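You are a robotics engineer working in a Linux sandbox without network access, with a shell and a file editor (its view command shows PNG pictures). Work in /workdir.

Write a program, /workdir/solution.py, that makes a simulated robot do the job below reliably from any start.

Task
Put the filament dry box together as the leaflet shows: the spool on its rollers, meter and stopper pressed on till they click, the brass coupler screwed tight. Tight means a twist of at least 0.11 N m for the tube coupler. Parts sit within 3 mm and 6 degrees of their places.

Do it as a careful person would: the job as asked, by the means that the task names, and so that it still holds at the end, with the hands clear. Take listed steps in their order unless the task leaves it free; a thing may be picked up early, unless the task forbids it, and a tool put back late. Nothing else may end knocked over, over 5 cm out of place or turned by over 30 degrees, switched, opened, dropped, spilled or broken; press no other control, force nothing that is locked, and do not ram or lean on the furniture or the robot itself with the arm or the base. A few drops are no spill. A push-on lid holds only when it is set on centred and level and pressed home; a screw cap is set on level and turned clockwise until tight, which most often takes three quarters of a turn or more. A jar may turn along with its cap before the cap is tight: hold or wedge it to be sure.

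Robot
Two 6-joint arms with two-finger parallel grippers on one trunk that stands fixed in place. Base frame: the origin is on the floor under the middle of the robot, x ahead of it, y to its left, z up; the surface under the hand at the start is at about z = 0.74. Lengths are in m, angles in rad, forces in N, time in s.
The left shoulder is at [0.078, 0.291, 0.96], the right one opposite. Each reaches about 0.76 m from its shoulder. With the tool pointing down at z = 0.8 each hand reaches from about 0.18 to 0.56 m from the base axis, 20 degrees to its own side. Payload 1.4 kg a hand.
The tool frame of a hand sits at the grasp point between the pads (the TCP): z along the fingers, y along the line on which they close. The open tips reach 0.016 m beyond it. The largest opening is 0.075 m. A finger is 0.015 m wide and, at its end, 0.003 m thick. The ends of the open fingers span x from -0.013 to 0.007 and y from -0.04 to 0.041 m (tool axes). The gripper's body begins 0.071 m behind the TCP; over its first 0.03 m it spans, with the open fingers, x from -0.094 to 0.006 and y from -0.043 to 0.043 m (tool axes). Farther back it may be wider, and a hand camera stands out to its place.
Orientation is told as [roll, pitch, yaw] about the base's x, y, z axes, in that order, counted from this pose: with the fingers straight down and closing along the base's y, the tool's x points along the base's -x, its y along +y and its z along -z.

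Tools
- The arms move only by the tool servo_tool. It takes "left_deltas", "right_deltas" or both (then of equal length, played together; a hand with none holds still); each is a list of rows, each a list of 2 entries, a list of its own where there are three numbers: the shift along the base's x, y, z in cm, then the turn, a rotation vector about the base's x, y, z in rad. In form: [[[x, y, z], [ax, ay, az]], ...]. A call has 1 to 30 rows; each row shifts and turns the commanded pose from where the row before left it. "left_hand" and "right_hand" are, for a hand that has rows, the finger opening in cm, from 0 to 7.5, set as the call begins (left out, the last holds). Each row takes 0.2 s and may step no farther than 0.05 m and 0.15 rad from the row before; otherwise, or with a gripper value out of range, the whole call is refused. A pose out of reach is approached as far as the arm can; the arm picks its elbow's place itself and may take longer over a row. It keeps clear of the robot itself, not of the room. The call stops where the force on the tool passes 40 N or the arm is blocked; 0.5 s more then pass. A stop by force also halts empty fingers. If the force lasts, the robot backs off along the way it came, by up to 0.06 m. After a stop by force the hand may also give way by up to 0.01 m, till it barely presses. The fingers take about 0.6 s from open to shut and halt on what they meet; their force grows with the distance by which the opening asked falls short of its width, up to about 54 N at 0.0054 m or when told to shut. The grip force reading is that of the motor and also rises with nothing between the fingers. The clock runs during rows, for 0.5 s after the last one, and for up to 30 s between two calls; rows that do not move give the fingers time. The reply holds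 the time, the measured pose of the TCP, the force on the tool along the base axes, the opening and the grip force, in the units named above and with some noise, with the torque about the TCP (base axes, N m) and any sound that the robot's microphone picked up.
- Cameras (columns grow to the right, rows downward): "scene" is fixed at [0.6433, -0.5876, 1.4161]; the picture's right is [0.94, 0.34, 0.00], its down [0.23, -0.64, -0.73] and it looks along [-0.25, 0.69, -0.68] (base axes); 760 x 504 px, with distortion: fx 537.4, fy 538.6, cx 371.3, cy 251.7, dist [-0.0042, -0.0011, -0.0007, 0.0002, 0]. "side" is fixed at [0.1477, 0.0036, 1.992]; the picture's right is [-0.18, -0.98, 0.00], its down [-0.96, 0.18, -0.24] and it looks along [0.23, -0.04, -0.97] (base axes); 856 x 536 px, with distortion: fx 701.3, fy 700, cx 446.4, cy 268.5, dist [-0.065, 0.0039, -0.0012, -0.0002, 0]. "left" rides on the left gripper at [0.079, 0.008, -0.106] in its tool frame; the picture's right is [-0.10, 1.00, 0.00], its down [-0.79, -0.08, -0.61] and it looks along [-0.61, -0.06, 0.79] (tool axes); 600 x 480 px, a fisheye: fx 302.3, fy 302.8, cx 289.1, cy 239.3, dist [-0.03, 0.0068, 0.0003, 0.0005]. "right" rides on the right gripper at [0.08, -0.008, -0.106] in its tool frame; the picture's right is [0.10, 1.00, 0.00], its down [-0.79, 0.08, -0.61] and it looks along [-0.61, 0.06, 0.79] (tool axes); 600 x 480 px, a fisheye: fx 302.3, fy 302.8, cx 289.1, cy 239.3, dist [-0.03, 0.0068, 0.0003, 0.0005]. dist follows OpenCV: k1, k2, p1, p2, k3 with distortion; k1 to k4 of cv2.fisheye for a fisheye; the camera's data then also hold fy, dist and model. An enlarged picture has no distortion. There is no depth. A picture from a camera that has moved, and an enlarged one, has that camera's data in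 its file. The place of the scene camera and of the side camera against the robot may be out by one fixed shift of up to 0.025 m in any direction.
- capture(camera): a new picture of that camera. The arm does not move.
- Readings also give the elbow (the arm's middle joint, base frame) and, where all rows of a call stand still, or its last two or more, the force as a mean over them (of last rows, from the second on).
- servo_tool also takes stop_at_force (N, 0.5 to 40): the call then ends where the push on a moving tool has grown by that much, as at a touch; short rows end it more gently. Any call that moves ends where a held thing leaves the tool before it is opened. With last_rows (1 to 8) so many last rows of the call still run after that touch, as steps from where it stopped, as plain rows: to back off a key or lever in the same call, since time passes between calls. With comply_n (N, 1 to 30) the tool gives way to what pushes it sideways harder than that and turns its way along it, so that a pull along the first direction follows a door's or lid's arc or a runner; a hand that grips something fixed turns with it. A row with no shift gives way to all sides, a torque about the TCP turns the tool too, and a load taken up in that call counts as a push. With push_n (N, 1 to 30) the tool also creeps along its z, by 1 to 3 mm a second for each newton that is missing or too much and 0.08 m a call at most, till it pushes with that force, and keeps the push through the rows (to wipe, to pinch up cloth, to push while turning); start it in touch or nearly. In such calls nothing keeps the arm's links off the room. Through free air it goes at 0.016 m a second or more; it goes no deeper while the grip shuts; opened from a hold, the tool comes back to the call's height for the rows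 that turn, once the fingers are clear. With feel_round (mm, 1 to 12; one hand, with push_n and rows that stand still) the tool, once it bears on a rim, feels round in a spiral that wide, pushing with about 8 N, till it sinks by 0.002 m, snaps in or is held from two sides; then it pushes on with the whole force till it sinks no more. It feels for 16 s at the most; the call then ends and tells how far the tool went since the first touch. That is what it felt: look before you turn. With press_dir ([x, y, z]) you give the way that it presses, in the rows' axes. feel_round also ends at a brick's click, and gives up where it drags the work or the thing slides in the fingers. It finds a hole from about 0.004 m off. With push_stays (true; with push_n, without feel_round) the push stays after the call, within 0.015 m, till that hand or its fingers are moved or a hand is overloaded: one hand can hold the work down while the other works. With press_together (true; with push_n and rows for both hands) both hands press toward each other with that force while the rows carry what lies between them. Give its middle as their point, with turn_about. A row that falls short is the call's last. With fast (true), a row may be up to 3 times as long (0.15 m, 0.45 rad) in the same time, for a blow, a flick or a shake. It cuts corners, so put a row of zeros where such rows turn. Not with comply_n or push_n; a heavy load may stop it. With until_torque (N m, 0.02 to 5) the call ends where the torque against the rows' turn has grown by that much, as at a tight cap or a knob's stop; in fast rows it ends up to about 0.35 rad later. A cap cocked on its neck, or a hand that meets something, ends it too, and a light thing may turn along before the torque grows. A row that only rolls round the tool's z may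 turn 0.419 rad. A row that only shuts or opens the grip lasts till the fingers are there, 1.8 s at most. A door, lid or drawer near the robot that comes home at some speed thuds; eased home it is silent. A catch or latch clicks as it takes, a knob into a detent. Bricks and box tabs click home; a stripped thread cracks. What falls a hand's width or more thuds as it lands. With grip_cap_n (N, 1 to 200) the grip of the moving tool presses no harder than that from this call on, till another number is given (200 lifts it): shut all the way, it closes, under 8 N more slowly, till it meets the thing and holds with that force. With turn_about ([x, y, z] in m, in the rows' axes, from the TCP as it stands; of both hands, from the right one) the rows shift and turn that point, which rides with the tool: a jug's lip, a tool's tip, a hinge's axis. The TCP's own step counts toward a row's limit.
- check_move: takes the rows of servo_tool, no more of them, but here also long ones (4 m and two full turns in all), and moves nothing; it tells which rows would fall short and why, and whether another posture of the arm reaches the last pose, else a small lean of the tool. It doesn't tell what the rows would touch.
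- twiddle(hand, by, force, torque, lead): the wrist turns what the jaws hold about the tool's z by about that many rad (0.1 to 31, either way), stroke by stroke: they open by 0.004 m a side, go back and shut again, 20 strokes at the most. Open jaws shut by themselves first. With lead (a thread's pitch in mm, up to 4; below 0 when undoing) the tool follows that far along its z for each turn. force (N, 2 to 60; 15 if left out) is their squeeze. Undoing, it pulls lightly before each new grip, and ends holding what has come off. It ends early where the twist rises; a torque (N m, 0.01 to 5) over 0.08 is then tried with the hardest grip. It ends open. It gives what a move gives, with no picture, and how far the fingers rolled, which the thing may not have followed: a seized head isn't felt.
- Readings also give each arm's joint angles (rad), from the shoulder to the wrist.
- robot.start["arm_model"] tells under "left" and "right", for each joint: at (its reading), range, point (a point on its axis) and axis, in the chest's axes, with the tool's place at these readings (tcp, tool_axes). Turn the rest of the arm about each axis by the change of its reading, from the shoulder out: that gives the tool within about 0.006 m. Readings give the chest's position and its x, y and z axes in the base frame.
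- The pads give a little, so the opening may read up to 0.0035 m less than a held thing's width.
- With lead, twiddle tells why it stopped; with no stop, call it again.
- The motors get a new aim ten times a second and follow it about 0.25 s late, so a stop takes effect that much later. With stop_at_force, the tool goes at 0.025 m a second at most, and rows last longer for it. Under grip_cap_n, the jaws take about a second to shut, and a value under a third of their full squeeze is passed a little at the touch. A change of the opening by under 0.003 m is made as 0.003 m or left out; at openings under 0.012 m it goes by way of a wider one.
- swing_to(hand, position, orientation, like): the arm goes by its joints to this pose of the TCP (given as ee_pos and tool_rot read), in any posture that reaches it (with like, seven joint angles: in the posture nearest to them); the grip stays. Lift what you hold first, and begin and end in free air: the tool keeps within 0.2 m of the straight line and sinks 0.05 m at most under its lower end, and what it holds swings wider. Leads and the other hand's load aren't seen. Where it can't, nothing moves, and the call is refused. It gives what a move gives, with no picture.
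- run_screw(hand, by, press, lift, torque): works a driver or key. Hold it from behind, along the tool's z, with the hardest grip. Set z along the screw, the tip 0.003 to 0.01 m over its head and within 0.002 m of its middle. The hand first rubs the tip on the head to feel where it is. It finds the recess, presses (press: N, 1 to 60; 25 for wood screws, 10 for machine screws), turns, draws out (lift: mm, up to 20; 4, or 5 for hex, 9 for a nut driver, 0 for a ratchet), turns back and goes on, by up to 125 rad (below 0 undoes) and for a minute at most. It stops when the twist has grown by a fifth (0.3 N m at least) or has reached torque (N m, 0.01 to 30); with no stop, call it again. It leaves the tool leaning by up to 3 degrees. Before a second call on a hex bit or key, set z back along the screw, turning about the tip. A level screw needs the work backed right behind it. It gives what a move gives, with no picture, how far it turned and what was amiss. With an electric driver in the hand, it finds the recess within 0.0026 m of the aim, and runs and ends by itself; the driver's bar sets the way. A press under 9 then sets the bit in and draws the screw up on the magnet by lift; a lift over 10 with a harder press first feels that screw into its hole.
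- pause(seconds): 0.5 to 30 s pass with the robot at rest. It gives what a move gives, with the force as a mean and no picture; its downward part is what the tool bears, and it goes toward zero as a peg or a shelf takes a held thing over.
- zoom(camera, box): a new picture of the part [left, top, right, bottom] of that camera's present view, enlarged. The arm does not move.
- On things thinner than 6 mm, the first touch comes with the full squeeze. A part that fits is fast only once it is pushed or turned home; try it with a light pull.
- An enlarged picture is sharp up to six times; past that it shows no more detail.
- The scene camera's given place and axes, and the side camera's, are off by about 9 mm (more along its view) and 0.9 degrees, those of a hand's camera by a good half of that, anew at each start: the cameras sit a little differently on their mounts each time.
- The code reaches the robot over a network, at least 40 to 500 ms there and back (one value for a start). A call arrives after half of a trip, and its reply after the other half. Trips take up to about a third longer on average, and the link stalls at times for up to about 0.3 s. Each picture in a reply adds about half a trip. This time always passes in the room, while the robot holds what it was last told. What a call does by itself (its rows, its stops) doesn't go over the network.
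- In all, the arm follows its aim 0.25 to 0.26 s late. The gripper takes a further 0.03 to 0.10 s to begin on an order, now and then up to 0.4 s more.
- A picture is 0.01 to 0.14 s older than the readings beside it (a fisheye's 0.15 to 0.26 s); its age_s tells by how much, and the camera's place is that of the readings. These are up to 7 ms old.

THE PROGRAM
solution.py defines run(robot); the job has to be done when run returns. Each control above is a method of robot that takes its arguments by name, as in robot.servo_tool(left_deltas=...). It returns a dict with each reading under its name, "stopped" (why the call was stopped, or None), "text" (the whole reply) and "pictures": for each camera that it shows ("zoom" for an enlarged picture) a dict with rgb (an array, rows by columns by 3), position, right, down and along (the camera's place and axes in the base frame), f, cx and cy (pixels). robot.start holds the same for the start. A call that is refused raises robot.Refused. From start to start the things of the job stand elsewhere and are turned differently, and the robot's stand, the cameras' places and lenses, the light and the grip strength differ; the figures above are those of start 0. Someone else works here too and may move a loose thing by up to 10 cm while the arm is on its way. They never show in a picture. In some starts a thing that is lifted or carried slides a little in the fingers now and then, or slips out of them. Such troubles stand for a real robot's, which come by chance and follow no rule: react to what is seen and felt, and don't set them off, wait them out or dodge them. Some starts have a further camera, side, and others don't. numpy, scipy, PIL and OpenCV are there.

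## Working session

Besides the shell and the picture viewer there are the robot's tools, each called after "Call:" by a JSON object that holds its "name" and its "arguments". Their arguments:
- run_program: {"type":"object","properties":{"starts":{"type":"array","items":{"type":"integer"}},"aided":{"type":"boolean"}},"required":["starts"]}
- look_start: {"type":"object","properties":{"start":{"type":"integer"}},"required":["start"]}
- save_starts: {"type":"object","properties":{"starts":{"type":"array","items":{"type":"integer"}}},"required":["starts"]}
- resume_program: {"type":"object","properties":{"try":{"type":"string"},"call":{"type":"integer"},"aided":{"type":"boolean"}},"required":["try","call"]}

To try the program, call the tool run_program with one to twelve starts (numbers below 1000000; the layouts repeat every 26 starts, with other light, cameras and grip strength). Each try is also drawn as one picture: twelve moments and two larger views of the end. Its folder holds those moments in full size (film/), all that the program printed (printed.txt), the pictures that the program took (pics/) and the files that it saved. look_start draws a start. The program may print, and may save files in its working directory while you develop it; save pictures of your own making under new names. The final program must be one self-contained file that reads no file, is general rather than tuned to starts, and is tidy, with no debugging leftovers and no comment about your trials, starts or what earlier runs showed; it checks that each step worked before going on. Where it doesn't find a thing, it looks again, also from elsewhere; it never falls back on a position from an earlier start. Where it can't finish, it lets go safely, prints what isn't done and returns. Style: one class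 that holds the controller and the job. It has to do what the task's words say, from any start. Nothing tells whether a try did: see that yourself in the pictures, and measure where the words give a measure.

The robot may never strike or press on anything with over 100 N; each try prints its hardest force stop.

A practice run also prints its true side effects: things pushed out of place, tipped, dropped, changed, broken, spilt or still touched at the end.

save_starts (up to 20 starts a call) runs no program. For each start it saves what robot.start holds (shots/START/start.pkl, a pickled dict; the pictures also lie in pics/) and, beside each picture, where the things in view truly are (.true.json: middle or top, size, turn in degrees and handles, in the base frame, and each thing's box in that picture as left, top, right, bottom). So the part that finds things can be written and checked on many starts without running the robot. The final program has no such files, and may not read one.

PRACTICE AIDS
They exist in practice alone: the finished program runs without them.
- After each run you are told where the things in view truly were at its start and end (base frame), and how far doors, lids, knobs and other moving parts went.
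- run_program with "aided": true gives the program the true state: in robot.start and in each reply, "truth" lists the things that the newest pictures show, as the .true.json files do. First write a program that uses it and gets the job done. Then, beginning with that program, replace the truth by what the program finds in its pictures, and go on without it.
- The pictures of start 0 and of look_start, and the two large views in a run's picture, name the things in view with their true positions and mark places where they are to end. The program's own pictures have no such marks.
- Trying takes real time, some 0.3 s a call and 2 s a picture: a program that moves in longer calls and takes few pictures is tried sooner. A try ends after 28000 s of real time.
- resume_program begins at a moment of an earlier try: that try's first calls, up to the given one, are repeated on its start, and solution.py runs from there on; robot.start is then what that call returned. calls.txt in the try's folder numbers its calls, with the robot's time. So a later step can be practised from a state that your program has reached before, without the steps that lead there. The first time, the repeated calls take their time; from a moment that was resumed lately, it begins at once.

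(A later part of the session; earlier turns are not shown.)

```bash
cd /workdir; cat src/d_arms.py; cat src/e_kinds.py
```

```text
# ---------------------------------------------------------------- kinematics

# Joint axes and their offsets from the joint before: swivel, shoulder, elbow, wrist pitch, wrist side, roll.
LINKS = ((Z, (0, 0, 0)), (Y, (0.02, 0, 0)), (Y, (0, 0, 0.264)), (Y, (-0.06, 0, 0.245)), (-X, (0, 0, 0.074)), (Z, (0, 0, 0)))
TOOL_OFFSET = np.array([0.044, 0, 0.1663])
UPPER_ARM, FOREARM, ELBOW_CRANK = 0.264, np.hypot(0.245, 0.06), np.arctan2(0.06, 0.245)
JOINT_LOW = np.array([-2.2, -1.0, ELBOW_CRANK + 0.25, -1.535, -1.535, -2.059])
JOINT_HIGH = np.array([2.2, 2.05, 2.9, 1.535, 1.535, 2.059])
FRICTION_LAG = np.array([8, 22, 14, 13, 16, 14]) * 1e-3      # how far a joint trails its command
STIFFNESS = np.array([80, 80, 80, 12, 10, 10])               # N m per rad
BACKLASH = np.array([3.3, 0, 0, 0, 2.1, 1.5]) * 1e-3
# Expected size of an arm's errors: joint zeros, sag, the foot's pose, the tool's pose.
ERROR_SPREAD = np.repeat([0.03, 0.04, 0.007, 0.012, 0.002, 0.005], [6, 4, 3, 3, 3, 3])


def link_frames(joints):
    """Frames of the six links and of the tool, relative to the arm's foot; joints may be a stack."""
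    frames = [np.eye(4)]
    for k, (axis, offset) in enumerate(LINKS):
        frames.append(frames[-1] @ shift(offset) @ spins(axis, joints[..., k]))
    return frames[1:] + [frames[-1] @ shift(TOOL_OFFSET)]


def solve_joints(tool):
    """Joint angles for tool poses relative to the arm's foot (nan where out of reach)."""
    x, z = tool[..., :3, 0], tool[..., :3, 2]
    wrist = tool[..., :3, 3] - TOOL_OFFSET[0] * x - TOOL_OFFSET[2] * z
    swivel = np.arctan2(wrist[..., 1], wrist[..., 0])
    level = np.swapaxes(spins(Z, swivel)[..., :3, :3], -1, -2)
    x, z, wrist = (np.moveaxis((level @ v[..., None])[..., 0], -1, 0) for v in (x, z, wrist))
    pitch, side = np.arctan2(z[0], z[2]) % (2 * np.pi), np.arcsin(np.clip(z[1], -1, 1))
    out = wrist[0] - LINKS[1][1][0] - LINKS[4][1][2] * np.sin(pitch)
    up = wrist[2] - LINKS[4][1][2] * np.cos(pitch)
    cosine = (out ** 2 + up ** 2 - UPPER_ARM ** 2 - FOREARM ** 2) / (2 * UPPER_ARM * FOREARM)
    bend = np.where(np.abs(cosine) < 1, np.arccos(np.clip(cosine, -1, 1)), np.nan)
    shoulder = np.arctan2(out, up) - np.arctan2(FOREARM * np.sin(bend), UPPER_ARM + FOREARM * np.cos(bend))
    roll = np.arctan2(x[1] * np.cos(side) - (x[0] * np.sin(pitch) + x[2] * np.cos(pitch)) * np.sin(side),
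                      x[0] * np.cos(pitch) - x[2] * np.sin(pitch))
    elbow = bend + ELBOW_CRANK
    return np.stack([swivel, shoulder, elbow, pitch - shoulder - elbow, side, roll], -1)


def gravity_levers(joints):
    """How far the arm reaches out from the shoulder, from the elbow and from the wrist."""
    slopes = np.cumsum(joints[..., 1:4], -1) - [0, ELBOW_CRANK, 0]
    return np.cumsum((np.sin(slopes) * [UPPER_ARM, FOREARM, 0.14])[..., ::-1], -1)[..., ::-1]


def joint_errors(errors, joints):
    """How far the links stand from their readings: zero offsets, and sag in proportion to gravity's lever."""
    sideways = -0.07 * np.sin(joints[..., 4:5]) * np.cos(joints[..., 1:4].sum(-1, keepdims=True))
    still = np.zeros_like(sideways)
    return errors[:6] + np.concatenate([still, errors[6:9] * gravity_levers(joints), -errors[9] * sideways, still], -1)


def friction_lag(arm, joints):
    """How far the joints trail their command the way that they last moved; the shoulder the more, the more it bears."""
    shares, lever = arm.sense.copy(), gravity_levers(joints)[0]
    shares[1] = shares[1] * (0.17 + 2.4 * lever) + 0.08 - 0.63 * lever
    return shares * arm.play


def true_frames(arm, joints, errors=None):
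    """Where the links and the tool of an arm really are, by its calibration."""
    errors = arm.errors if errors is None else errors
    frames = [nudged(arm.foot, errors[10:16]) @ f for f in link_frames(joints + joint_errors(errors, joints))]
    return frames[:-1] + [frames[-1] @ nudged(np.eye(4), errors[16:])]


def true_tool(arm, joints=None):
    return true_frames(arm, arm.joints if joints is None else joints)[-1]


def joints_for(arm, tool):
    """The joint angles at which the tool really has the given poses."""
    ideal = solve_joints(inverse(nudged(arm.foot, arm.errors[10:16])) @ tool @ inverse(nudged(np.eye(4), arm.errors[16:])))
    return ideal - joint_errors(arm.errors, ideal - arm.errors[:6])


def joint_room(joints):
    """Distance from the nearest joint limit, negative where a pose is out of reach."""
    return np.nan_to_num(np.minimum(joints - JOINT_LOW, JOINT_HIGH - joints).min(-1), nan=-1)


def tool_slopes(arm, joints, point):
    """Motion of a point that rides with the tool, and the tool's turn, per joint angle."""
    frames = true_frames(arm, joints)
    axes = [frame[:3, :3] @ axis for frame, (axis, _) in zip(frames, LINKS)]
    return np.array([np.r_[np.cross(axis, point - frame[:3, 3]), axis] for frame, axis in zip(frames, axes)]).T


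def calibrate(arms, sightings, landmark):
    """Errors of the arms, and the pose of a landmark, that best explain how the hand cameras saw it."""
    size = len(ERROR_SPREAD)
    state = np.concatenate([arm.errors for arm in arms] + [np.zeros(6)])
    level = between(landmark, standing([*landmark[:2, 3], BOARD], heading(landmark)))
    expected = np.r_[np.zeros(size * len(arms)), level]
    spread = np.concatenate([ERROR_SPREAD] * len(arms) + [[1, 1, 0.003, 0.012, 0.012, 1]])

    def gaps(values):
        place, result = nudged(landmark, values[-6:]), np.zeros((len(sightings), 6))
        for k, arm in enumerate(arms):
            own = [i for i, s in enumerate(sightings) if s.arm is arm]
            if own:
                tools = true_frames(arm, np.array([sightings[i].joints for i in own]), values[k * size:(k + 1) * size])[-1]
                seen = tools @ arm.mount @ np.array([sightings[i].from_camera for i in own])
                result[own] = np.c_[seen[:, :3, 3] - place[:3, 3], turn_of(seen @ inverse(place))]
        return result / np.repeat([0.0009, 0.004], 3)

    for _ in range(4):
        now = gaps(state)
        weight = np.repeat(1 / (1 + (now ** 2).sum(1) / (4 * np.median((now ** 2).sum(1)) + 12)), 6)
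        slopes = np.stack([(gaps(state + 1e-6 * e) - now).ravel() for e in np.eye(len(state))], 1) / 1e-6
        state = state - np.linalg.solve(slopes.T @ (slopes * weight[:, None]) + np.diag(spread ** -2),
                                        slopes.T @ (now.ravel() * weight) + (state - expected) / spread ** 2)
    return [state[k * size:(k + 1) * size] for k in range(len(arms))], nudged(landmark, state[-6:])


# ---------------------------------------------------------------- clearance

FAR = 0.03              # clearances beyond this are not told apart
BODY_MARGIN = 0.009     # what the robot keeps between an arm and its body
FOREARM_BALLS = np.array([(-0.06, 0, 0.1), (-0.06, 0, 0.17), (-0.06, 0, 0.245)])
WRIST_BALLS = np.array([(0, 0, 0.04), (-0.06, 0, 0.074)])


def box(frame, half_sizes):
    return Record(frame=frame, half=np.array(half_sizes, float), round=False)


def drum(frame, radius, half_height):
    return Record(frame=frame, half=np.array([radius, radius, half_height], float), round=True)


def upright_box(x, y, z):
    """A box from three (low, high) pairs in mm."""
    limits = np.array([x, y, z]) * MM
    return box(shift(limits.mean(1)), np.diff(limits)[:, 0] / 2)


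def upright_drum(radius, z, centre=(0, 0)):
    return drum(shift(np.array([*centre, np.mean(z)]) * MM), radius * MM, (z[1] - z[0]) / 2 * MM)


# The robot's stand, its mast, and the feet of the arms with their plates.
BODY = [upright_box((-100, 160), (-420, 420), (790, 855)), upright_drum(45, (850, 1600), (-30, 0)),
        *[upright_drum(65, (850, 1050), (60, y)) for y in (-300, 300)],
        *[upright_box((-100, 80), (y - 105, y + 105), (850, 878)) for y in (-300, 300)]]


def placed(solids, frame):
    return [Record(frame=frame @ solid.frame, half=solid.half, round=solid.round) for solid in solids]


def distance_to(solid, points):
    """Signed distance from points to a box or drum."""
    local = carry(inverse(solid.frame), points)
    if solid.round:
        beyond = np.stack([length(local[..., :2]), np.abs(local[..., 2])], -1) - solid.half[1:]
    else:
        beyond = np.abs(local) - solid.half
    return length(np.maximum(beyond, 0)) + np.minimum(beyond.max(-1), 0)


def clearance(balls, radii, solids):
    """For each set of balls (sets, balls, 3), the least gap to the solids."""
    gaps = np.full(balls.shape[:2], FAR)
    x, y, z = (np.ascontiguousarray(balls[..., k]) for k in range(3))
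    for solid in solids:
        centre, extent = solid.frame[:3, 3], np.abs(solid.frame[:3, :3]) @ solid.half + FAR
        near = np.nonzero((np.abs(z - centre[2]) < extent[2] + radii) & (np.abs(x - centre[0]) < extent[0] + radii)
                          & (np.abs(y - centre[1]) < extent[1] + radii))
        gaps[near] = np.minimum(gaps[near], distance_to(solid, balls[near]) - radii[near[1]])
    return gaps.min(1)


def in_sight(eyes, points, solids):
    """Whether the lines from eyes to points pass the solids' bounding boxes."""
    free = np.ones(np.broadcast(eyes, points).shape[:-1], bool)
    for solid in solids:
        start, end = carry(inverse(solid.frame), eyes), carry(inverse(solid.frame), points)
        planes = np.array([(side * solid.half - start) / (end - start + 1e-9) for side in (-1, 1)])
        free &= np.maximum(planes.min(0).max(-1), 0) > np.minimum(planes.max(0).min(-1), 1)
    return free


def hand_balls(opening):
    """Balls (x, y, z, radius) in the tool frame that fill the hand; the farther from the tips, the more padded."""
    balls = [(90, 0, -132, 30)] + [(x, 0, -122, 14) for x in (0, 20, 40, 60)] + [(-44, 0, z, 38) for z in (-105, -135, -165)]
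    balls += [(x, y, -76, 18) for x in (-84, -57, -31, -4) for y in (-40, -13, 13, 40)]
    for z, back, thickness, count in ((14.5, -5.5, 3, 3), (9, -10, 4, 4), (2, -17, 5, 4), (-6, -24, 7, 4), (-16, -34, 10, 4),
                                      (-28, -53, 15, 4), (-40, -78, 21, 5), (-55, -97, 29, 5)):
        radius = thickness / 2
        balls += [(x, side * (opening / 2 / MM + radius), z, radius + max(0, -z) / 20)
                  for x in np.linspace(back + radius, 6.5 - radius, count) for side in (-1, 1)]
    return np.array(balls) * MM


def arm_clearance(arm, joints, balls, solids):
    """Least gap between the solids and an arm whose tool carries the given balls, for a stack of joint angles.

    The robot keeps clear of its own body and of the other arm's shoulder by its readings, so that is allowed for as well.
    """
    def gaps(errors, solids):
        frames = true_frames(arm, joints, errors)
        centres = np.concatenate([carry_each(frames[-1], balls[:, :3]), carry_each(frames[2], FOREARM_BALLS),
                                  carry_each(frames[3], WRIST_BALLS)], 1)
        return clearance(centres, np.r_[balls[:, 3], [0.05] * 5], solids)

    shoulder = upright_drum(92, (850, 1100), (60, -300 * arm.side))
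    return np.minimum(gaps(arm.errors, solids), gaps(0 * arm.errors, [*BODY, shoulder]) - BODY_MARGIN)


def strides(start, end, size):
    """Evenly spaced joint angles from just after start to end, no joint moving by more than size at a time."""
    count = max(1, int(np.ceil(np.abs(end - start).max() / size)))
    return start + (end - start) * (np.arange(1, count + 1) / count)[:, None]


# ---------------------------------------------------------------- what is known of each kind of thing

def attitudes(tilts, yaws, axis=Y):
    """Ways to lie: each a tilt with the yaws that it may have, all in degrees."""
    return [(spin(axis * tilt * DEG), yaws) for tilt in tilts]


def filling(solid):
    """Balls (x, y, z, radius) that fill a box or drum."""
    radius = np.clip(solid.half.min() / 2, min(solid.half.min(), 5 * MM), 20 * MM)
    inner = solid.half - radius
    points = block(*(np.linspace(-half, half, int(np.ceil(half / radius / 0.9)) + 1) for half in inner))
    if solid.round:
        points[:, :2] *= np.minimum(1, inner[0] / np.maximum(length(points[:, :2]), 1e-9))[:, None]
    return np.c_[carry(solid.frame, points), np.full(len(points), radius)]


def kind(name, paints, voxel, rests, solids, core=None):
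    """paints: the colours it is searched by; voxel: the search's grain in mm; rests: how it may lie;
    solids: the room it takes up; core: points where nothing else can be, to be given if it is hollow."""
    balls, model = np.concatenate([filling(solid) for solid in solids]), SHAPES[name]
    core = np.random.default_rng(0).choice(balls[:, :3], 30) if core is None else core
    return Record(name=name, shape=model, paints=paints, voxel=voxel * MM, rests=rests, solids=solids, balls=balls,
                  core=core, size=length(model.high - model.low))


HALF_TURN, FULL_TURN, FLAT = range(0, 180, 15), range(0, 360, 15), attitudes([0], [0])
HOOD = [upright_box((-99, 99), (-44, 44), (0, 143)), upright_box((-22, 22), (-7, 7), (140, 167)),
        upright_drum(24.3, (140, 149.3), (-62, 0)), upright_drum(5, (140, 151), (46, -22)), upright_drum(5, (140, 151), (76, 16))]
HOOD_CORE = block((-90, -30, 30, 90), (-42, 42), (3, 141)) * MM
KINDS = {k.name: k for k in (
    kind("base", ["teal"], 10, attitudes([0], range(0, 180, 9)),
         [upright_box((-102, 102), (-48, 48), (0, 7)), upright_box((-95, 95), (31, 40), (0, 29)),
          upright_box((-95, 95), (-40, -31), (0, 29)), upright_box((62, 94), (-31, 31), (0, 24)),
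          upright_box((-94, -62), (-31, 31), (0, 24))]),
    kind("loaded base", ["teal", "purple"], 10, attitudes([0], range(0, 180, 9)), [upright_box((-102, 102), (-48, 48), (0, 139))]),
    kind("hood", ["teal"], 10, attitudes([0], range(0, 360, 9)), HOOD, HOOD_CORE),
    kind("fallen hood", ["green"], 10, attitudes(range(0, 105, 8), range(0, 360, 9), X) + attitudes([10, 20, 30], range(0, 360, 9)),
         HOOD, HOOD_CORE),
    kind("leaflet", ["paper"], 10, attitudes([0], range(-40, 41, 4)),
         [box(pose(turn(Y * LEAFLET_SLANT), (0.078, 0, 0.127)), (0.005, 0.21, 0.15)), upright_box((60, 230), (-210, 210), (0, 100))]),
    kind("basket", ["paper"], 10, attitudes([0], range(0, 180, 9)),
         [upright_box((-149, 149), (-119, 119), (0, 63)), upright_box((-115, 115), (-80, 80), (0, 100))]),
    kind("board", ["lit grey", "pale"], 10, attitudes([0], range(0, 360, 3)),
         [upright_box((-285, 285), (-150, 150), (0, 6)), upright_box((147, 243), (-110, -42), (0, 8.5)),
          upright_box((147, 243), (-110, -101), (0, 18)), upright_box((147, 243), (-51, -42), (0, 18)),
          upright_box((156, 244), (50, 110), (0, 12)), upright_box((156, 172), (50, 110), (0, 21)),
          upright_box((228, 244), (50, 110), (0, 21))]),
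    kind("shirts", ["blue"], 10, attitudes([0], range(84, 97, 6)), [upright_box((-90, 90), (-110, 110), (0, 36))]),
    kind("spool", ["purple", "lit card"], 7, attitudes([90], HALF_TURN) + attitudes([70, 52, 35], FULL_TURN) + FLAT,
         [upright_drum(60, (-22, 22))]),
    kind("cartridge", ["lit grey", "lit granule"], 4,
         attitudes([0, 90], HALF_TURN) + attitudes([30, 62], FULL_TURN) + attitudes([90], HALF_TURN, X),
         [upright_box((-11, 11), (-25, 25), (-29, 29))]),
    kind("roller", ["lit white"], 4, attitudes([90], HALF_TURN) + FLAT,
         [upright_drum(8, (-36.5, 36.5)), upright_drum(10.5, (24, 29.6)), upright_drum(10.5, (-29.6, -24))]),
    kind("meter", ["black", "lit display"], 4,
         attitudes([0], range(0, 180, 20)) + attitudes([90], range(0, 360, 20)) + attitudes([180], [0]), [upright_drum(20.5, (-8, 8))]),
    kind("stopper", ["red"], 4, FLAT + attitudes([90], range(0, 360, 30)), [upright_drum(8.5, (-7.7, 7.7))]),
    kind("coupler", ["lit brass", "blue"], 4, FLAT + attitudes([100], range(0, 360, 30)) + attitudes([180], [0]),
         [upright_drum(11, (-9, 3)), upright_drum(7, (0, 9))]),
)}

PAD = np.array([1, 0, 10.5]) * MM        # where the pads bear on a small thing, in the tool frame


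def grips(*families):
    """Tool poses in a part's frame. Each family is (point between the pads in mm, closing axis, the fingers'
    direction, pitches about the closing axis in degrees, width in mm, cost)."""
    tools, widths, costs = [], [], []
    for point, closing, fingers, pitches, width, cost in families:
        upright = pose(np.c_[np.cross(closing, fingers), closing, fingers], np.array(point) * MM)
        tools += [upright @ spin(Y * pitch * DEG) @ shift(-PAD) for pitch in pitches]
        widths += [width * MM] * len(pitches)
        costs += [cost] * len(pitches)
    return Record(tools=np.array(tools), widths=np.array(widths), costs=np.array(costs, float))


# Poses of the shut hand that put the lowest edge of its fingertips on the origin, from above.
TIPS = np.array([0.6, 0, 16]) * MM
POKES = np.array([spin(Z * yaw * DEG) @ spin(Y * (180 + pitch) * DEG) @ shift(X * np.sign(pitch) * 4 * MM - TIPS)
                  for yaw in range(0, 360, 15) for pitch in range(-45, 36, 10)])


def pinches(level, closing, pitches, width):
    """Families of grips on a round part from above. The fingertips reach down to a level of the part, in mm,
    and stay clear of the table if it lies on its side."""
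    families = []
    for pitch in pitches:
        cos, sin = np.cos(pitch * DEG), np.sin(pitch * DEG)
        back = np.sign(sin) * max(0, 5.5 * abs(sin) + 6 * abs(cos) + 2.7 - width / 2)
        families.append((np.cross(closing, Z) * back + Z * (level + 5.5 * cos + 5 * abs(sin)), closing, -Z, [pitch], width, 0))
    return families


def pick_ups(width, height):
    """Families of further grips that only serve to take a small drum that lies on its side or upside down."""
    return ([((1.5, 0, 0), side * Y, -X, range(-50, 51, 10), width, 0.3) for side in (-1, 1)]
            + [((1.5, 0, 0), side * Z, -X, [0], height, 0.3) for side in (-1, 1)]
            + [(point * [-1, 1, -1], Y, Z, *rest) for point, _, _, *rest in pinches(-3, Y, (-50, -40, 20, 30), width)])


def handling(name, squeeze, weight, rim, looks, leeway, turns, stands, grips):
    """squeeze and weight in N; rim: the height over its seat at which a part that is off centre lands, and looks: those
    at which it is lined up, in mm; leeway: how far aside, up (mm) and turned (degrees) it may seem when it is seated;
    turns: its symmetries; stands: the attitudes in which it may be put aside."""
    vars(KINDS[name]).update(squeeze=squeeze, weight=weight, rim=rim * MM, looks=np.array(looks) * MM,
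                             leeway=np.multiply(leeway, [MM, MM, DEG]), turns=np.array(turns), stands=stands, grips=grips)


def yawed(step, span=180, attitude=np.eye(4)):
    return [each @ attitude for each in spins(Z, np.arange(0, span, step) * DEG)]


ON_SIDE, ROUND = spin(Y * np.pi / 2), yawed(10, 360)
ROUND_BOTH_WAYS = ROUND + yawed(10, 360, spin(X * np.pi))
ANY_WAY_DOWN = [np.eye(4)] + yawed(90, 360, ON_SIDE) + yawed(180, 360, spin(X * 110 * DEG))      # the last drop on their side
SLIGHT, STEEP = range(-40, 41, 10), range(-70, 71, 10)
handling("roller", 20, 0.2, 17.5, (36, 24), (4, 4, 6), ROUND_BOTH_WAYS, yawed(45, 180, ON_SIDE),
         grips(*[((1, 0, z), Y, -X, STEEP, 16, abs(z) / 40) for z in (-10, 0, 10)],
               ((9.5, 0, 0), Z, -X, [0], 59.2, 3)))      # by its end faces, above the pins
handling("cartridge", 20, 0.4, 16.5, (35, 23), (4, 5, 6), [np.eye(4)] + [spin(axis * np.pi) for axis in (X, Y, Z)],
         yawed(45) + yawed(45, 180, ON_SIDE),
         grips(*[((0, 0, z), X, -Z, STEEP, 22, cost) for z, cost in ((12, 0), (19, 0.3))],
               *[((0, 0, z), Y, -Z, STEEP, 50, cost) for z, cost in ((12, 0.15), (19, 0.45))],
               ((0, 0, 0), Y, -X, SLIGHT, 50, 0.3), ((0, 0, 0), Z, -X, SLIGHT, 58, 0.6)))
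handling("spool", 30, 3.0, 4.5, (40, 26, 11), (2.8, 3.5, 3.5), ROUND_BOTH_WAYS, yawed(30, 180, ON_SIDE),
         grips(*[((r, 0, 0), Z, -X, range(-45, 46, 15), 44, cost) for r, cost in ((33, 0), (45, 0.5))],
               *[((36.5, side * aside, 14), side * X, -Z, [pitch], 47.5, 2)      # by the hub's hole and the rim
                 for side in (-1, 1) for pitch, aside in ((-40, -4), (-30, -1), (-20, 2), (-10, 4), (0, 6))]))
handling("hood", 50, 2.5, 21.5, (146, 136, 75, 40, 28), (4, 4, 2.5), [np.eye(4)], yawed(45, 360),
         grips(*[((0, 0, 153), axis * s, -Z, range(-50, 51, 5), width, cost)
                 for axis, width, cost in ((X, 44, 0), (Y, 14, 1)) for s in (-1, 1)],
               *[((0, 0, 157), X * s, -Z, range(-90, -50, 10), 44, 1) for s in (-1, 1)],
               *[((end * 97.5, 0, depth), X * s, Z, [pitch], 2.5, 3)      # by an end wall, when it lies on its side
                 for end in (-1, 1) for s in (-1, 1) for pitch, depth in ((-30, 18), (-45, 18), (-53, 15), (-60, 12))]))
handling("meter", 25, 0.2, 6.3, (25, 13), (4, 3.8, 5), [np.eye(4)], yawed(60, 360),
         grips(*[family for each in ROUND for family in pinches(0.5, each[:3, 0], SLIGHT, 41)]))
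handling("stopper", 25, 0.05, 8.2, (27, 15), (4, 4.5, 10), ROUND, ANY_WAY_DOWN,
         grips(*pinches(-2.7, Y, STEEP, 17), *pick_ups(17, 15.4)))
handling("coupler", 20, 0.2, 9, (28, 16), (4, 7, 10), ROUND, ANY_WAY_DOWN,
         grips(*pinches(-4.5, Y, STEEP, 21.6), *pick_ups(21.6, 18)))

# A meter that isn't face up is handled like a plain drum. Let go a little off its edge or its back, it rights itself.
UPSET_METER = Record(**{**vars(KINDS["meter"]), "turns": np.array(ROUND),
                        "stands": [each for tilt in (20, 100) for each in yawed(90, 360, spin(Y * tilt * DEG))] + [spin(X * np.pi)],
                        "grips": grips(*pinches(-3, Y, STEEP, 41), *pick_ups(41, 16))})


def seats(*places, attitude=np.eye(4)):
    return [shift(np.array(place) * MM) @ attitude for place in places]


# Where each kind of part belongs: the thing that carries it, and its poses in that thing's frame.
SEATS = {
    "roller": ("base", seats((-36, 0, 22), (36, 0, 22), attitude=spin(X * np.pi / 2))),
    "cartridge": ("base", seats((-78, 0, 36.5), (78, 0, 36.5))),
    "spool": ("base", seats((0, 0, 79), attitude=spin(X * np.pi / 2))),
    "hood": ("base", seats((0, 0, 7.5)) + seats((0, 0, 7.5), attitude=spin(Z * np.pi))),
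    "stopper": ("hood", seats((46, -22, 150))),
    "meter": ("hood", seats((-62, 0, 151))),
    "coupler": ("hood", seats((76, 16, 152))),
}

PARTS = ("roller 1", "roller 2", "cartridge 1", "cartridge 2", "spool", "hood", "stopper", "meter", "coupler")
SEARCH_ORDER = ("leaflet", "spool", "basket", "meter", "stopper", "coupler", *PARTS[:4], "board", "shirts")
STEPS = (PARTS[:4], PARTS[2:5], PARTS[5:])      # parts that are checked together
PRESSED = ("stopper", "meter")
FASTENED = (*PRESSED, "coupler")
PRESSING = (9, 15, 21, 26, 31, 35, 39)    # N
SCREW_STEP = 2.8 * DEG
RISING = 0.14                             # N m, the most twist that the joints' friction shows by itself
RESISTING = ((0.33, 1), (0.27, 2), (0.2, 8))      # twists that end a stroke when they are read so many steps running
AT_ONCE = 12                              # steps within which a tight coupler resists
MOST_TURNS = 7                            # a coupler that turns on for longer has not caught its thread
HARD, BEARING = 50, 4.5                   # N, the grip and the push while screwing

FURNITURE = [upright_box((-1000, 2000), (-2000, 2000), (0, 740)), *BODY]
UNSEEN = [upright_box((150, 1000), (-1000, 1000), (700, 920)), upright_box((590, 1000), (-1000, 1000), (700, 1020))]
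WORK_AREA = np.array([[0.16, -0.72], [0.76, 0.52]])
```

```bash
cd /workdir; cat src/i_hands.py
```

```text
    # ------------------------------------------------------------ choosing a grasp

    def effort(self, arm, tools, openings, solids, rise, margin=0.06):
        """Cost of each tool pose for coming in along the fingers and for lifting from there; inf where it can't be.

        Postures like those in which something has gone wrong cost more.
        """
        stops = [tools, tools @ shift(-Z * 0.02), tools @ shift(-Z * STANDOFF), shift(Z * rise / 2) @ tools, shift(Z * rise) @ tools]
        joints = joints_for(arm, np.array(stops))
        rooms, gap = joint_room(joints), np.full(len(tools), -1.0)
        for opening in np.unique(openings):
            chosen = (rooms.min(0) > margin) & (openings == opening) & (tools[:, 2, 2] < 0.1)
            if chosen.any():
                gaps = arm_clearance(arm, joints[:, chosen].reshape(-1, 6), hand_balls(opening), solids)
                gap[chosen] = gaps.reshape(len(stops), -1).min(0)
        cost = np.full(len(tools), np.inf)
        good = gap > (margin - 0.06) / 15
        eyes, spots = (stops[2][good] @ arm.mount)[:, :3, 3], tools[good, :3, 3]
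        blind = 0.8 * ~in_sight(eyes, spots + Z * 0.015, solids) + 3 * ~in_sight(eyes, spots - Z * 0.02, BODY)
        tilt = np.arccos(np.clip(-tools[good, 2, 2], -1, 1))
        cost[good] = (tilt ** 2 + 10 * np.maximum(tilt - 0.88, 0) + 2 * tools[good, 2, 1] ** 2 + blind
                      + 4 * np.maximum(0.25 - rooms[0, good], 0) + 5 * np.maximum(0.16 - rooms.min(0)[good], 0)
                      + 120 * np.maximum(0.006 - gap[good], 0) + np.maximum(1.2 - joints[0, good, 2], 0)
                      + sum(np.exp(-length((joints[0, good] - mishap) / 0.4) ** 2) for mishap in arm.mishaps))
        return cost

    def best_turns(self, arm, thing, frames, grips, stage, solids, margin=0.06):
        """For each grip, the least cost of having a part so in one of some frames, and the pose that has it.

        stage is "take", "seat" or "screw". Screwing costs less where the hand can turn on for long.
        """
        poses = np.concatenate([frame @ thing.kind.turns for frame in frames])
        tools = poses[None] @ grips.tools[:, None]
        openings = np.minimum(grips.widths + SPARE / (2 if stage == "seat" else 1), OPEN)
        rise = {"seat": thing.kind.looks[0], "screw": 0.005}.get(stage, max(LIFT, self.depth_in_seat(thing, frames[0])))
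        costs = self.effort(arm, tools.reshape(-1, 4, 4), np.repeat(openings, len(poses)), solids, rise, margin)
        costs = costs.reshape(tools.shape[:2])
        if stage == "screw":
            steps = np.cumprod([np.isfinite(np.roll(costs, k, 1)) for k in range(1, STROKE + 1)], 0).sum(0)
            costs = np.where(steps > 1, costs + STROKE / np.maximum(steps, 1), np.inf)
        return costs.min(1), poses[costs.argmin(1)]

    def depth_in_seat(self, thing, frame):
        """How far a part in some pose has to go up to be clear of its seat."""
        offsets = [(frame - seat)[:3, 3] for seat in self.free_seats(thing)[1]]
        return max([0] + [thing.kind.looks[0] - offset[2] for offset in offsets if length(offset[:2]) < 0.04 and offset[2] > -0.03])

    def access(self, thing, frames, stage):
        """For each arm and each grip of a part, the cost of having it so in one of some frames, and the best pose."""
        both = [self.best_turns(arm, thing, frames, thing.kind.grips, stage, self.obstacles(thing)) for arm in self.arms]
        return Record(costs=np.array([costs for costs, _ in both]) + thing.kind.grips.costs / 2, poses=[poses for _, poses in both])

    def grounded(self, thing, frame=None):
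        """A thing's pose, or another one for it, raised if it would reach into what it lies on."""
        frame = thing.pose if frame is None else frame
        corners = carry(frame, thing.kind.shape.corners)
        return shift(Z * np.clip(np.max(np.where(self.on_board(corners), BOARD, TABLE) - corners[:, 2]), 0, 0.008)) @ frame

    def on_board(self, points, border=0.002):
        return (np.abs(carry(inverse(self.board.pose), points)[..., :2]) < self.board.kind.solids[0].half[:2] - border).all(-1)

    def joined(self, thing, taking, setting, carrier):
        """The cheapest way to take a part and to set it down with one grip."""
        costs = taking.costs + setting.costs
        arm, k = np.unravel_index(costs.argmin(), costs.shape)
        return Record(thing=thing, arm=self.arms[arm], cost=costs[arm, k], width=thing.kind.grips.widths[k], carrier=carrier,
                      grip=inverse(self.grounded(thing)) @ taking.poses[arm][k] @ thing.kind.grips.tools[k],
                      seat=inverse(carrier.pose) @ setting.poses[arm][k])

    def places_aside(self, thing, *avoided, targets=HANDY):
        """Poses in which a part can stand on bare places of the board, near some targets but away from some things.

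        Where any place will do, it may also stay the way that it lies, and its ends may hang over the board's edge.
        """
        spots = carry(self.board.pose, block(np.arange(-0.27, 0.28, 0.015), np.arange(-0.135, 0.14, 0.015), (0.006,)))
        solids = self.obstacles(thing)[len(FURNITURE) + 1:] + BODY
        apart = np.min([length(spots - other.pose[:3, 3]) for other in (self.things["base"], *avoided)], 0)
        places, rests, face = [], thing.kind.stands, np.abs(thing.pose[2, :3]).argmax()
        if targets is ALL_OVER and abs(thing.pose[2, face]) > np.cos(25 * DEG):
            down = swing(thing.pose[:3, face] * np.sign(thing.pose[2, face]), Z) if face < 2 else np.eye(3)
            rests = rests + yawed(45, 360, pose(down @ thing.pose[:3, :3]))
        for rest in rests:
            middle = carry(rest, thing.kind.shape.centre)
            rest = shift(-np.r_[middle[:2], carry(rest, thing.kind.shape.corners)[:, 2].min()]) @ rest
            centres, radii = carry(rest, thing.kind.balls[:, :3]), thing.kind.balls[:, 3]
            outline, low = spots[:, None] + centres * [1, 1, 0] + Z * 0.008, centres[:, 2] - radii < 0.01
            low &= length(centres[:, :2]) < (0.04 if targets is ALL_OVER else 1)
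            room = np.min([(distance_to(solid, outline) - radii).min(1) for solid in solids], 0)
            usable = (room > 0.015) & self.on_board(outline[:, low], radii[low, None] + 0.004).all(1)
            for target in targets:
                merit = np.minimum(room, 0.06) + 0.5 * np.minimum(apart, 0.17) - 0.1 * len(targets) * length(spots[:, :2] - target)
                place = shift(spots[np.where(usable, merit, -9).argmax()]) @ rest
                if usable.any() and not any(np.allclose(place, other, atol=0.04) for other in places):
                    places.append(place)
        return places

    def handy_seats(self, thing):
        """The free seats of a part; the hood's only the way round in which the coupler will be easy enough to turn."""
        seats, coupler, costs = self.free_seats(thing)[1], self.things["coupler"], []
        if thing.name != "hood":
            return seats
        for seat in seats:
            with self.supposing({"hood": seat}):
                costs.append(self.access(coupler, self.free_seats(coupler)[1], "screw").costs.min())
        return [seat for seat, cost in zip(seats, costs) if cost <= max(min(costs) + 0.2, HARD_TO_TURN)]

    def own_move(self, thing, targets):
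        """The cheapest way to start a part toward its seat: straight there, or to a place where it can be grasped anew."""
        carrier, seats = self.free_seats(thing)[0], self.handy_seats(thing)
        if thing.kind is UPSET_METER:      # it has to lie face up first
            carrier, seats = self.board, [place for place in self.places_aside(thing, targets=targets) if place[2, 2] > 0.7]
        taking, seating = self.access(thing, [self.grounded(thing)], "take"), self.access(thing, seats, "seat")
        plans = [self.joined(thing, taking, seating, carrier)]
        if plans[0].cost > 1.5 * DETOUR and np.isfinite(taking.costs.min() + seating.costs.min()):
            stages = [self.access(thing, [place], "take") for place in self.places_aside(thing, targets=targets)
                      if length(between(place, thing.pose) * np.repeat([1, 0.1], 3)) > 0.03]
            onward = [(stage.costs + seating.costs).min() + DETOUR for stage in stages]
            for stage, cost in zip(stages, onward):
                plans.append(self.joined(thing, taking, stage, self.board))
                plans[-1].cost += min(cost, *((stage.costs + other.costs).min() + DETOUR + rest for other, rest in zip(stages, onward)))
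        return cheapest(plans)

    @contextlib.contextmanager
    def supposing(self, poses):
        """Plan as if some things had other poses, given by their names."""
        real = {name: self.things[name].pose for name in poses}
        for name in poses:
            self.things[name].pose = poses[name]
        try:
            yield
        finally:
            for name in poses:
                self.things[name].pose = real[name]

    def cost_if(self, thing, poses, targets=HANDY):
        with self.supposing(poses):
            return self.own_move(thing, targets).cost

    def making_way(self, other, thing, poses, targets=HANDY):
        """The move of a loose part to the place where it best lets a part be fitted, with some poses supposed by then."""
        taking = self.access(other, [self.grounded(other)], "take")
        places = self.places_aside(other, thing, other, targets=targets) if np.isfinite(taking.costs.min()) else []
        plans = sorted((self.joined(other, taking, self.access(other, [place], "take"), self.board) for place in places),
                       key=lambda plan: plan.cost)[:8]
        for plan in plans:
            if np.isfinite(plan.cost):
                plan.cost += self.cost_if(thing, {**poses, other.name: self.board.pose @ plan.seat}, targets)
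        return cheapest(plans)

    def clearing(self, thing, targets):
        """A move that takes one of one or two loose parts out of the way of another."""
        ends = [frame[:2, 3] for frame in (thing.pose, *self.free_seats(thing)[1])]
        near = [other for other in self.things.values() if other is not thing and other.kind.name in SEATS and other.carrier is None
                and length(ends - other.pose[:2, 3]).min() < 0.15 + other.kind.size / 2]
        for count in (1, 2):
            plans = []
            for group in itertools.combinations(near, count):
                gone = {other.name: shift(-Z) @ other.pose for other in group}
                if np.isfinite(self.cost_if(thing, gone, targets)):
                    plans += [self.making_way(other, thing, gone, targets) for other in group]
            if np.isfinite(cheapest(plans).cost):
                break
        return cheapest(plans)

    def fetching(self):
        """A move that takes a loose small part out from behind the base, if the finished box would be badly in its way."""
        finished = {name: self.free_seats(self.things[name])[1][0] for name in PARTS if name not in FASTENED}
        hood_seats = self.handy_seats(self.things["hood"])
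        for thing in (self.things[name] for name in FASTENED if self.things[name].carrier is None):
            later = min(self.cost_if(thing, {**finished, "hood": seat}) for seat in hood_seats)
            if later > DETOUR:
                plan = self.making_way(thing, thing, finished)
                if plan.cost + DETOUR / 2 < later:
                    return plan
        return cheapest([])

    def plan(self, thing):
        """The next move that brings a part nearer to being home."""
        if thing.carrier:
            gripping = self.access(thing, [thing.pose], "screw")
            ways = [lambda: self.joined(thing, gripping, gripping, thing.carrier)]
        else:
            ways = [self.fetching] * (thing.name not in FASTENED)
            ways += [functools.partial(way, thing, targets) for targets in (HANDY, ALL_OVER) for way in (self.own_move, self.clearing)]
        for way in ways:
            plan = way()
            if np.isfinite(plan.cost):
                return plan
        raise self.missing(thing, "can't be grasped as it seems to lie")

    # ------------------------------------------------------------ taking and setting down

    def grasp(self, plan):
        """Shut the fingers on a part as planned."""
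        arm, thing = plan.arm, plan.thing
        self.choose(arm)
        self.travel(arm, joints_for(arm, self.grounded(thing) @ plan.grip @ shift(-Z * STANDOFF)), min(plan.width + SPARE, OPEN))
        if not self.examine(arm, thing):
            raise Trouble(f"the {thing.name} lies otherwise than it seemed")
        arm.engaged = True
        self.glide(arm, thing.pose @ plan.grip @ shift(-Z * 0.022))
        self.settle(arm, thing.pose @ plan.grip @ shift(-Z * 0.022), within=(2 * MM, 4 * MM, 0.04), tries=3)
        self.glide(arm, thing.pose @ plan.grip, 0.006, fine=True)
        self.refit(thing, self.close_up(arm, thing), (0.0015, 0.03))
        self.settle(arm, thing.pose @ plan.grip, within=(1.8 * MM, 1.5 * MM, 0.05), tries=5)
        if length(carry(true_tool(arm), PAD) - carry(thing.pose @ plan.grip, PAD)) > OFF_GRIP:
            raise Trouble(f"the fingers don't come to rest at the {thing.name}")
        self.clasp(arm, thing, plan.width, plan.grip)

    def lift(self, arm):
        depth = self.depth_in_seat(arm.held, arm.held.pose)
        self.back_off(arm, Z * (depth if depth > 0.005 else LIFT))
        arm.engaged = False
        self.check_hold(arm)

    def clasp(self, arm, thing, width, grip):
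        """Shut the fingers on a part: the pads centre it and turn it square to their faces."""
        self.grip(arm, 0, grip_cap_n=thing.kind.squeeze)
        if abs(arm.opening - width + MM) > 4 * MM:
            raise self.missing(thing, "was missed by the fingers")
        seen, planned = inverse(true_tool(arm)) @ thing.pose, inverse(grip)
        square = pose(swing(seen[:3, :3] @ planned[1, :3], Y)) @ shift(-PAD) @ seen
        arm.held, arm.width, arm.load, arm.origin = thing, arm.opening, thing.kind.weight, true_tool(arm)
        arm.grasp = shift(PAD + Y * (planned[1, 3] - square[1, 3])) @ square

    def check_hold(self, arm):
        """See how the part sits in the fingers now: it can slide between the pads and swivel on them, a heavy one far."""
        thing = arm.held
        view = self.close_up(arm, thing)
        tool = true_tool(arm, view.joints)
        for swivel in (0, *FAR_SWIVELS * (thing.kind.weight > 1)):
            grasp, lever = shift(PAD) @ spin(Y * swivel) @ shift(-PAD) @ arm.grasp, np.eye(6)
            lever[:3, 3:] = np.cross(np.eye(3), grasp[:3, 3] - PAD).T
            motions = (np.kron(np.eye(2), tool[:3, :3]) @ lever)[:, [0, 2, 1, 3, 4, 5]]
            slides = np.r_[np.outer([0, 0.005, 0.01, 0.015], -motions[2, :2]), 0.004 * ring(6)]
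            steps = np.c_[slides, [0] * 4 + [0.15, -0.15] * 3] @ motions[:, [0, 1, 4]].T
            found = self.best_fit(thing, view, tool @ grasp, motions * [0.0015, 0.0015, 0.0005, 0.01, 0.03, 0.015],
                                  motions * [0.003, 0.003, 0.0005, 0.015, 0.1, 0.02], steps, 3, PLAIN)
            if found.support >= (1.5 * SURE if swivel else SURE):
                arm.grasp = inverse(tool) @ found.pose
                return self.shift_to(thing, found.pose)

    def pose_for(self, arm, frames, stage):
        """Of some frames and their like, the one that the held part can best be brought to; aside it may be askew."""
        for swivel in [0] * bool(frames) + [-ASKEW, ASKEW] * (bool(frames) and stage == "take"):
            tool = inverse(arm.grasp) @ shift(PAD) @ spin(Y * swivel) @ shift(-PAD)
            held = Record(tools=tool[None], widths=np.array([arm.width]))
            costs, poses = self.best_turns(arm, arm.held, frames, held, stage, self.obstacles(), 0.012)
            if np.isfinite(costs[0]):
                return self.grounded(arm.held, poses[0] @ tool @ arm.grasp)
        raise NoWay(f"the {arm.held.name} can't be set down from this grasp")

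    @staticmethod
    def over(arm, frame, height):
        """The tool's pose that holds its part at a height over a frame."""
        return shift(Z * height) @ frame @ inverse(arm.grasp)

    def compare(self, arm, carrier, seat):
        """Look at the held part and at its seat."""
        self.check_hold(arm)
        view = self.look_at(arm, (carrier.pose @ seat)[:3, 3], 0.05 + arm.held.kind.size / 3)
        if not self.track(carrier, view) and not arm.engaged:
            raise self.missing(carrier)

    @staticmethod
    def foot_of(arm):
        """The middle of the held part's lowest level, in the tool frame."""
        thing = arm.held
        middle = carry(thing.pose, thing.kind.shape.centre)
        return carry(inverse(true_tool(arm)), np.r_[middle[:2], carry(thing.pose, thing.kind.shape.corners)[:, 2].min()])

    def height_over(self, arm, frame):
        return arm.held.pose[2, 3] - frame[2, 3]

    def dip(self, arm, carrier, seat):
        """Line the held part up just over its seat's rim till the pictures show it so, and take it just under the rim.

        That last move is made by the shoulder alone, which keeps it on course.
        """
        rim = arm.held.kind.rim
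        for tolerance in np.array([0.7, 0.9, 0.9, 1.1, 1.3, 1.5]) * MM:
            self.compare(arm, carrier, seat)
            foot = self.foot_of(arm)
            fall = tool_slopes(arm, arm.joints, carry(true_tool(arm), foot))[:3, 1]
            hover = shift(fall / fall[2] * HOVER) @ self.over(arm, carrier.pose @ seat, rim)
            if not self.settle(arm, hover, foot, (tolerance, 2.5 * MM, 0.04), 5, fall):
                break
        step = (rim - 0.003 - self.height_over(arm, carrier.pose @ seat)) / fall[2]
        self.drive(arm, arm.joints + np.outer([0.5, 1], np.eye(6)[1] * step), fine=True, free=False)

    def lower(self, arm, frame, beyond=0.004):
        """Let the held part down toward a frame in short steps, till it is there or bears on something."""
        withheld = 0
        while withheld < np.clip(self.height_over(arm, frame), 0.003, 0.006):
            before = self.height_over(arm, frame)
            step = min(0.006, before + beyond)
            if step < 0.003:
                break
            with contextlib.suppress(NoWay):
                self.glide(arm, self.over(arm, frame, before - step), 0.0031, fine=True, free=False)
            withheld = max(0, withheld + 0.8 * step - before + self.height_over(arm, frame))

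    def bear_down(self, arm):
        """Press straight down with the fingertips, harder and harder, till something snaps in."""
        start, lead = true_tool(arm), np.zeros(6)
        for force in PRESSING:
            if "snap" in self.heard:
                break
            sunk = (carry(true_tool(arm), TIPS) - carry(start, TIPS)) * Z
            joints = joints_for(arm, shift(sunk) @ start)
            lead = lead + 0.5 * (joints - arm.joints)
            goal = joints + lead + self.give(arm, joints, TIPS, -Z * force)
            with contextlib.suppress(Bump):
                self.send(arm, [*strides(arm.command, goal, 0.002 * force), goal, goal])

    def release(self, arm, spare=SPARE / 2):
        """Let go without a jolt, and draw the hand back."""
        arm.load = 0.0
        self.relax(arm)
        arm.held = None
        self.grip(arm, arm.opening + spare)
        self.back_off(arm, -true_tool(arm)[:3, 2] * STANDOFF)
        arm.engaged = False

    def back_off(self, arm, step):
        """Shift the tool by as much of a step as the arm can."""
        for share in (1, 0.75, 0.5, 0.25):
            with contextlib.suppress(NoWay):
                return self.glide(arm, shift(step * share) @ true_tool(arm), 0.006)

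    def put_aside(self, arm, place):
        """Stand the held part on a place."""
        thing = arm.held
        self.travel(arm, joints_for(arm, self.over(arm, place, max(LIFT, self.depth_in_seat(thing, place)))))
        self.check_hold(arm)
        self.glide(arm, self.over(arm, place, 0.008), 0.006)
        self.lower(arm, place, 0.01)
        self.release(arm, SPARE)
        self.examine(arm, thing)
```

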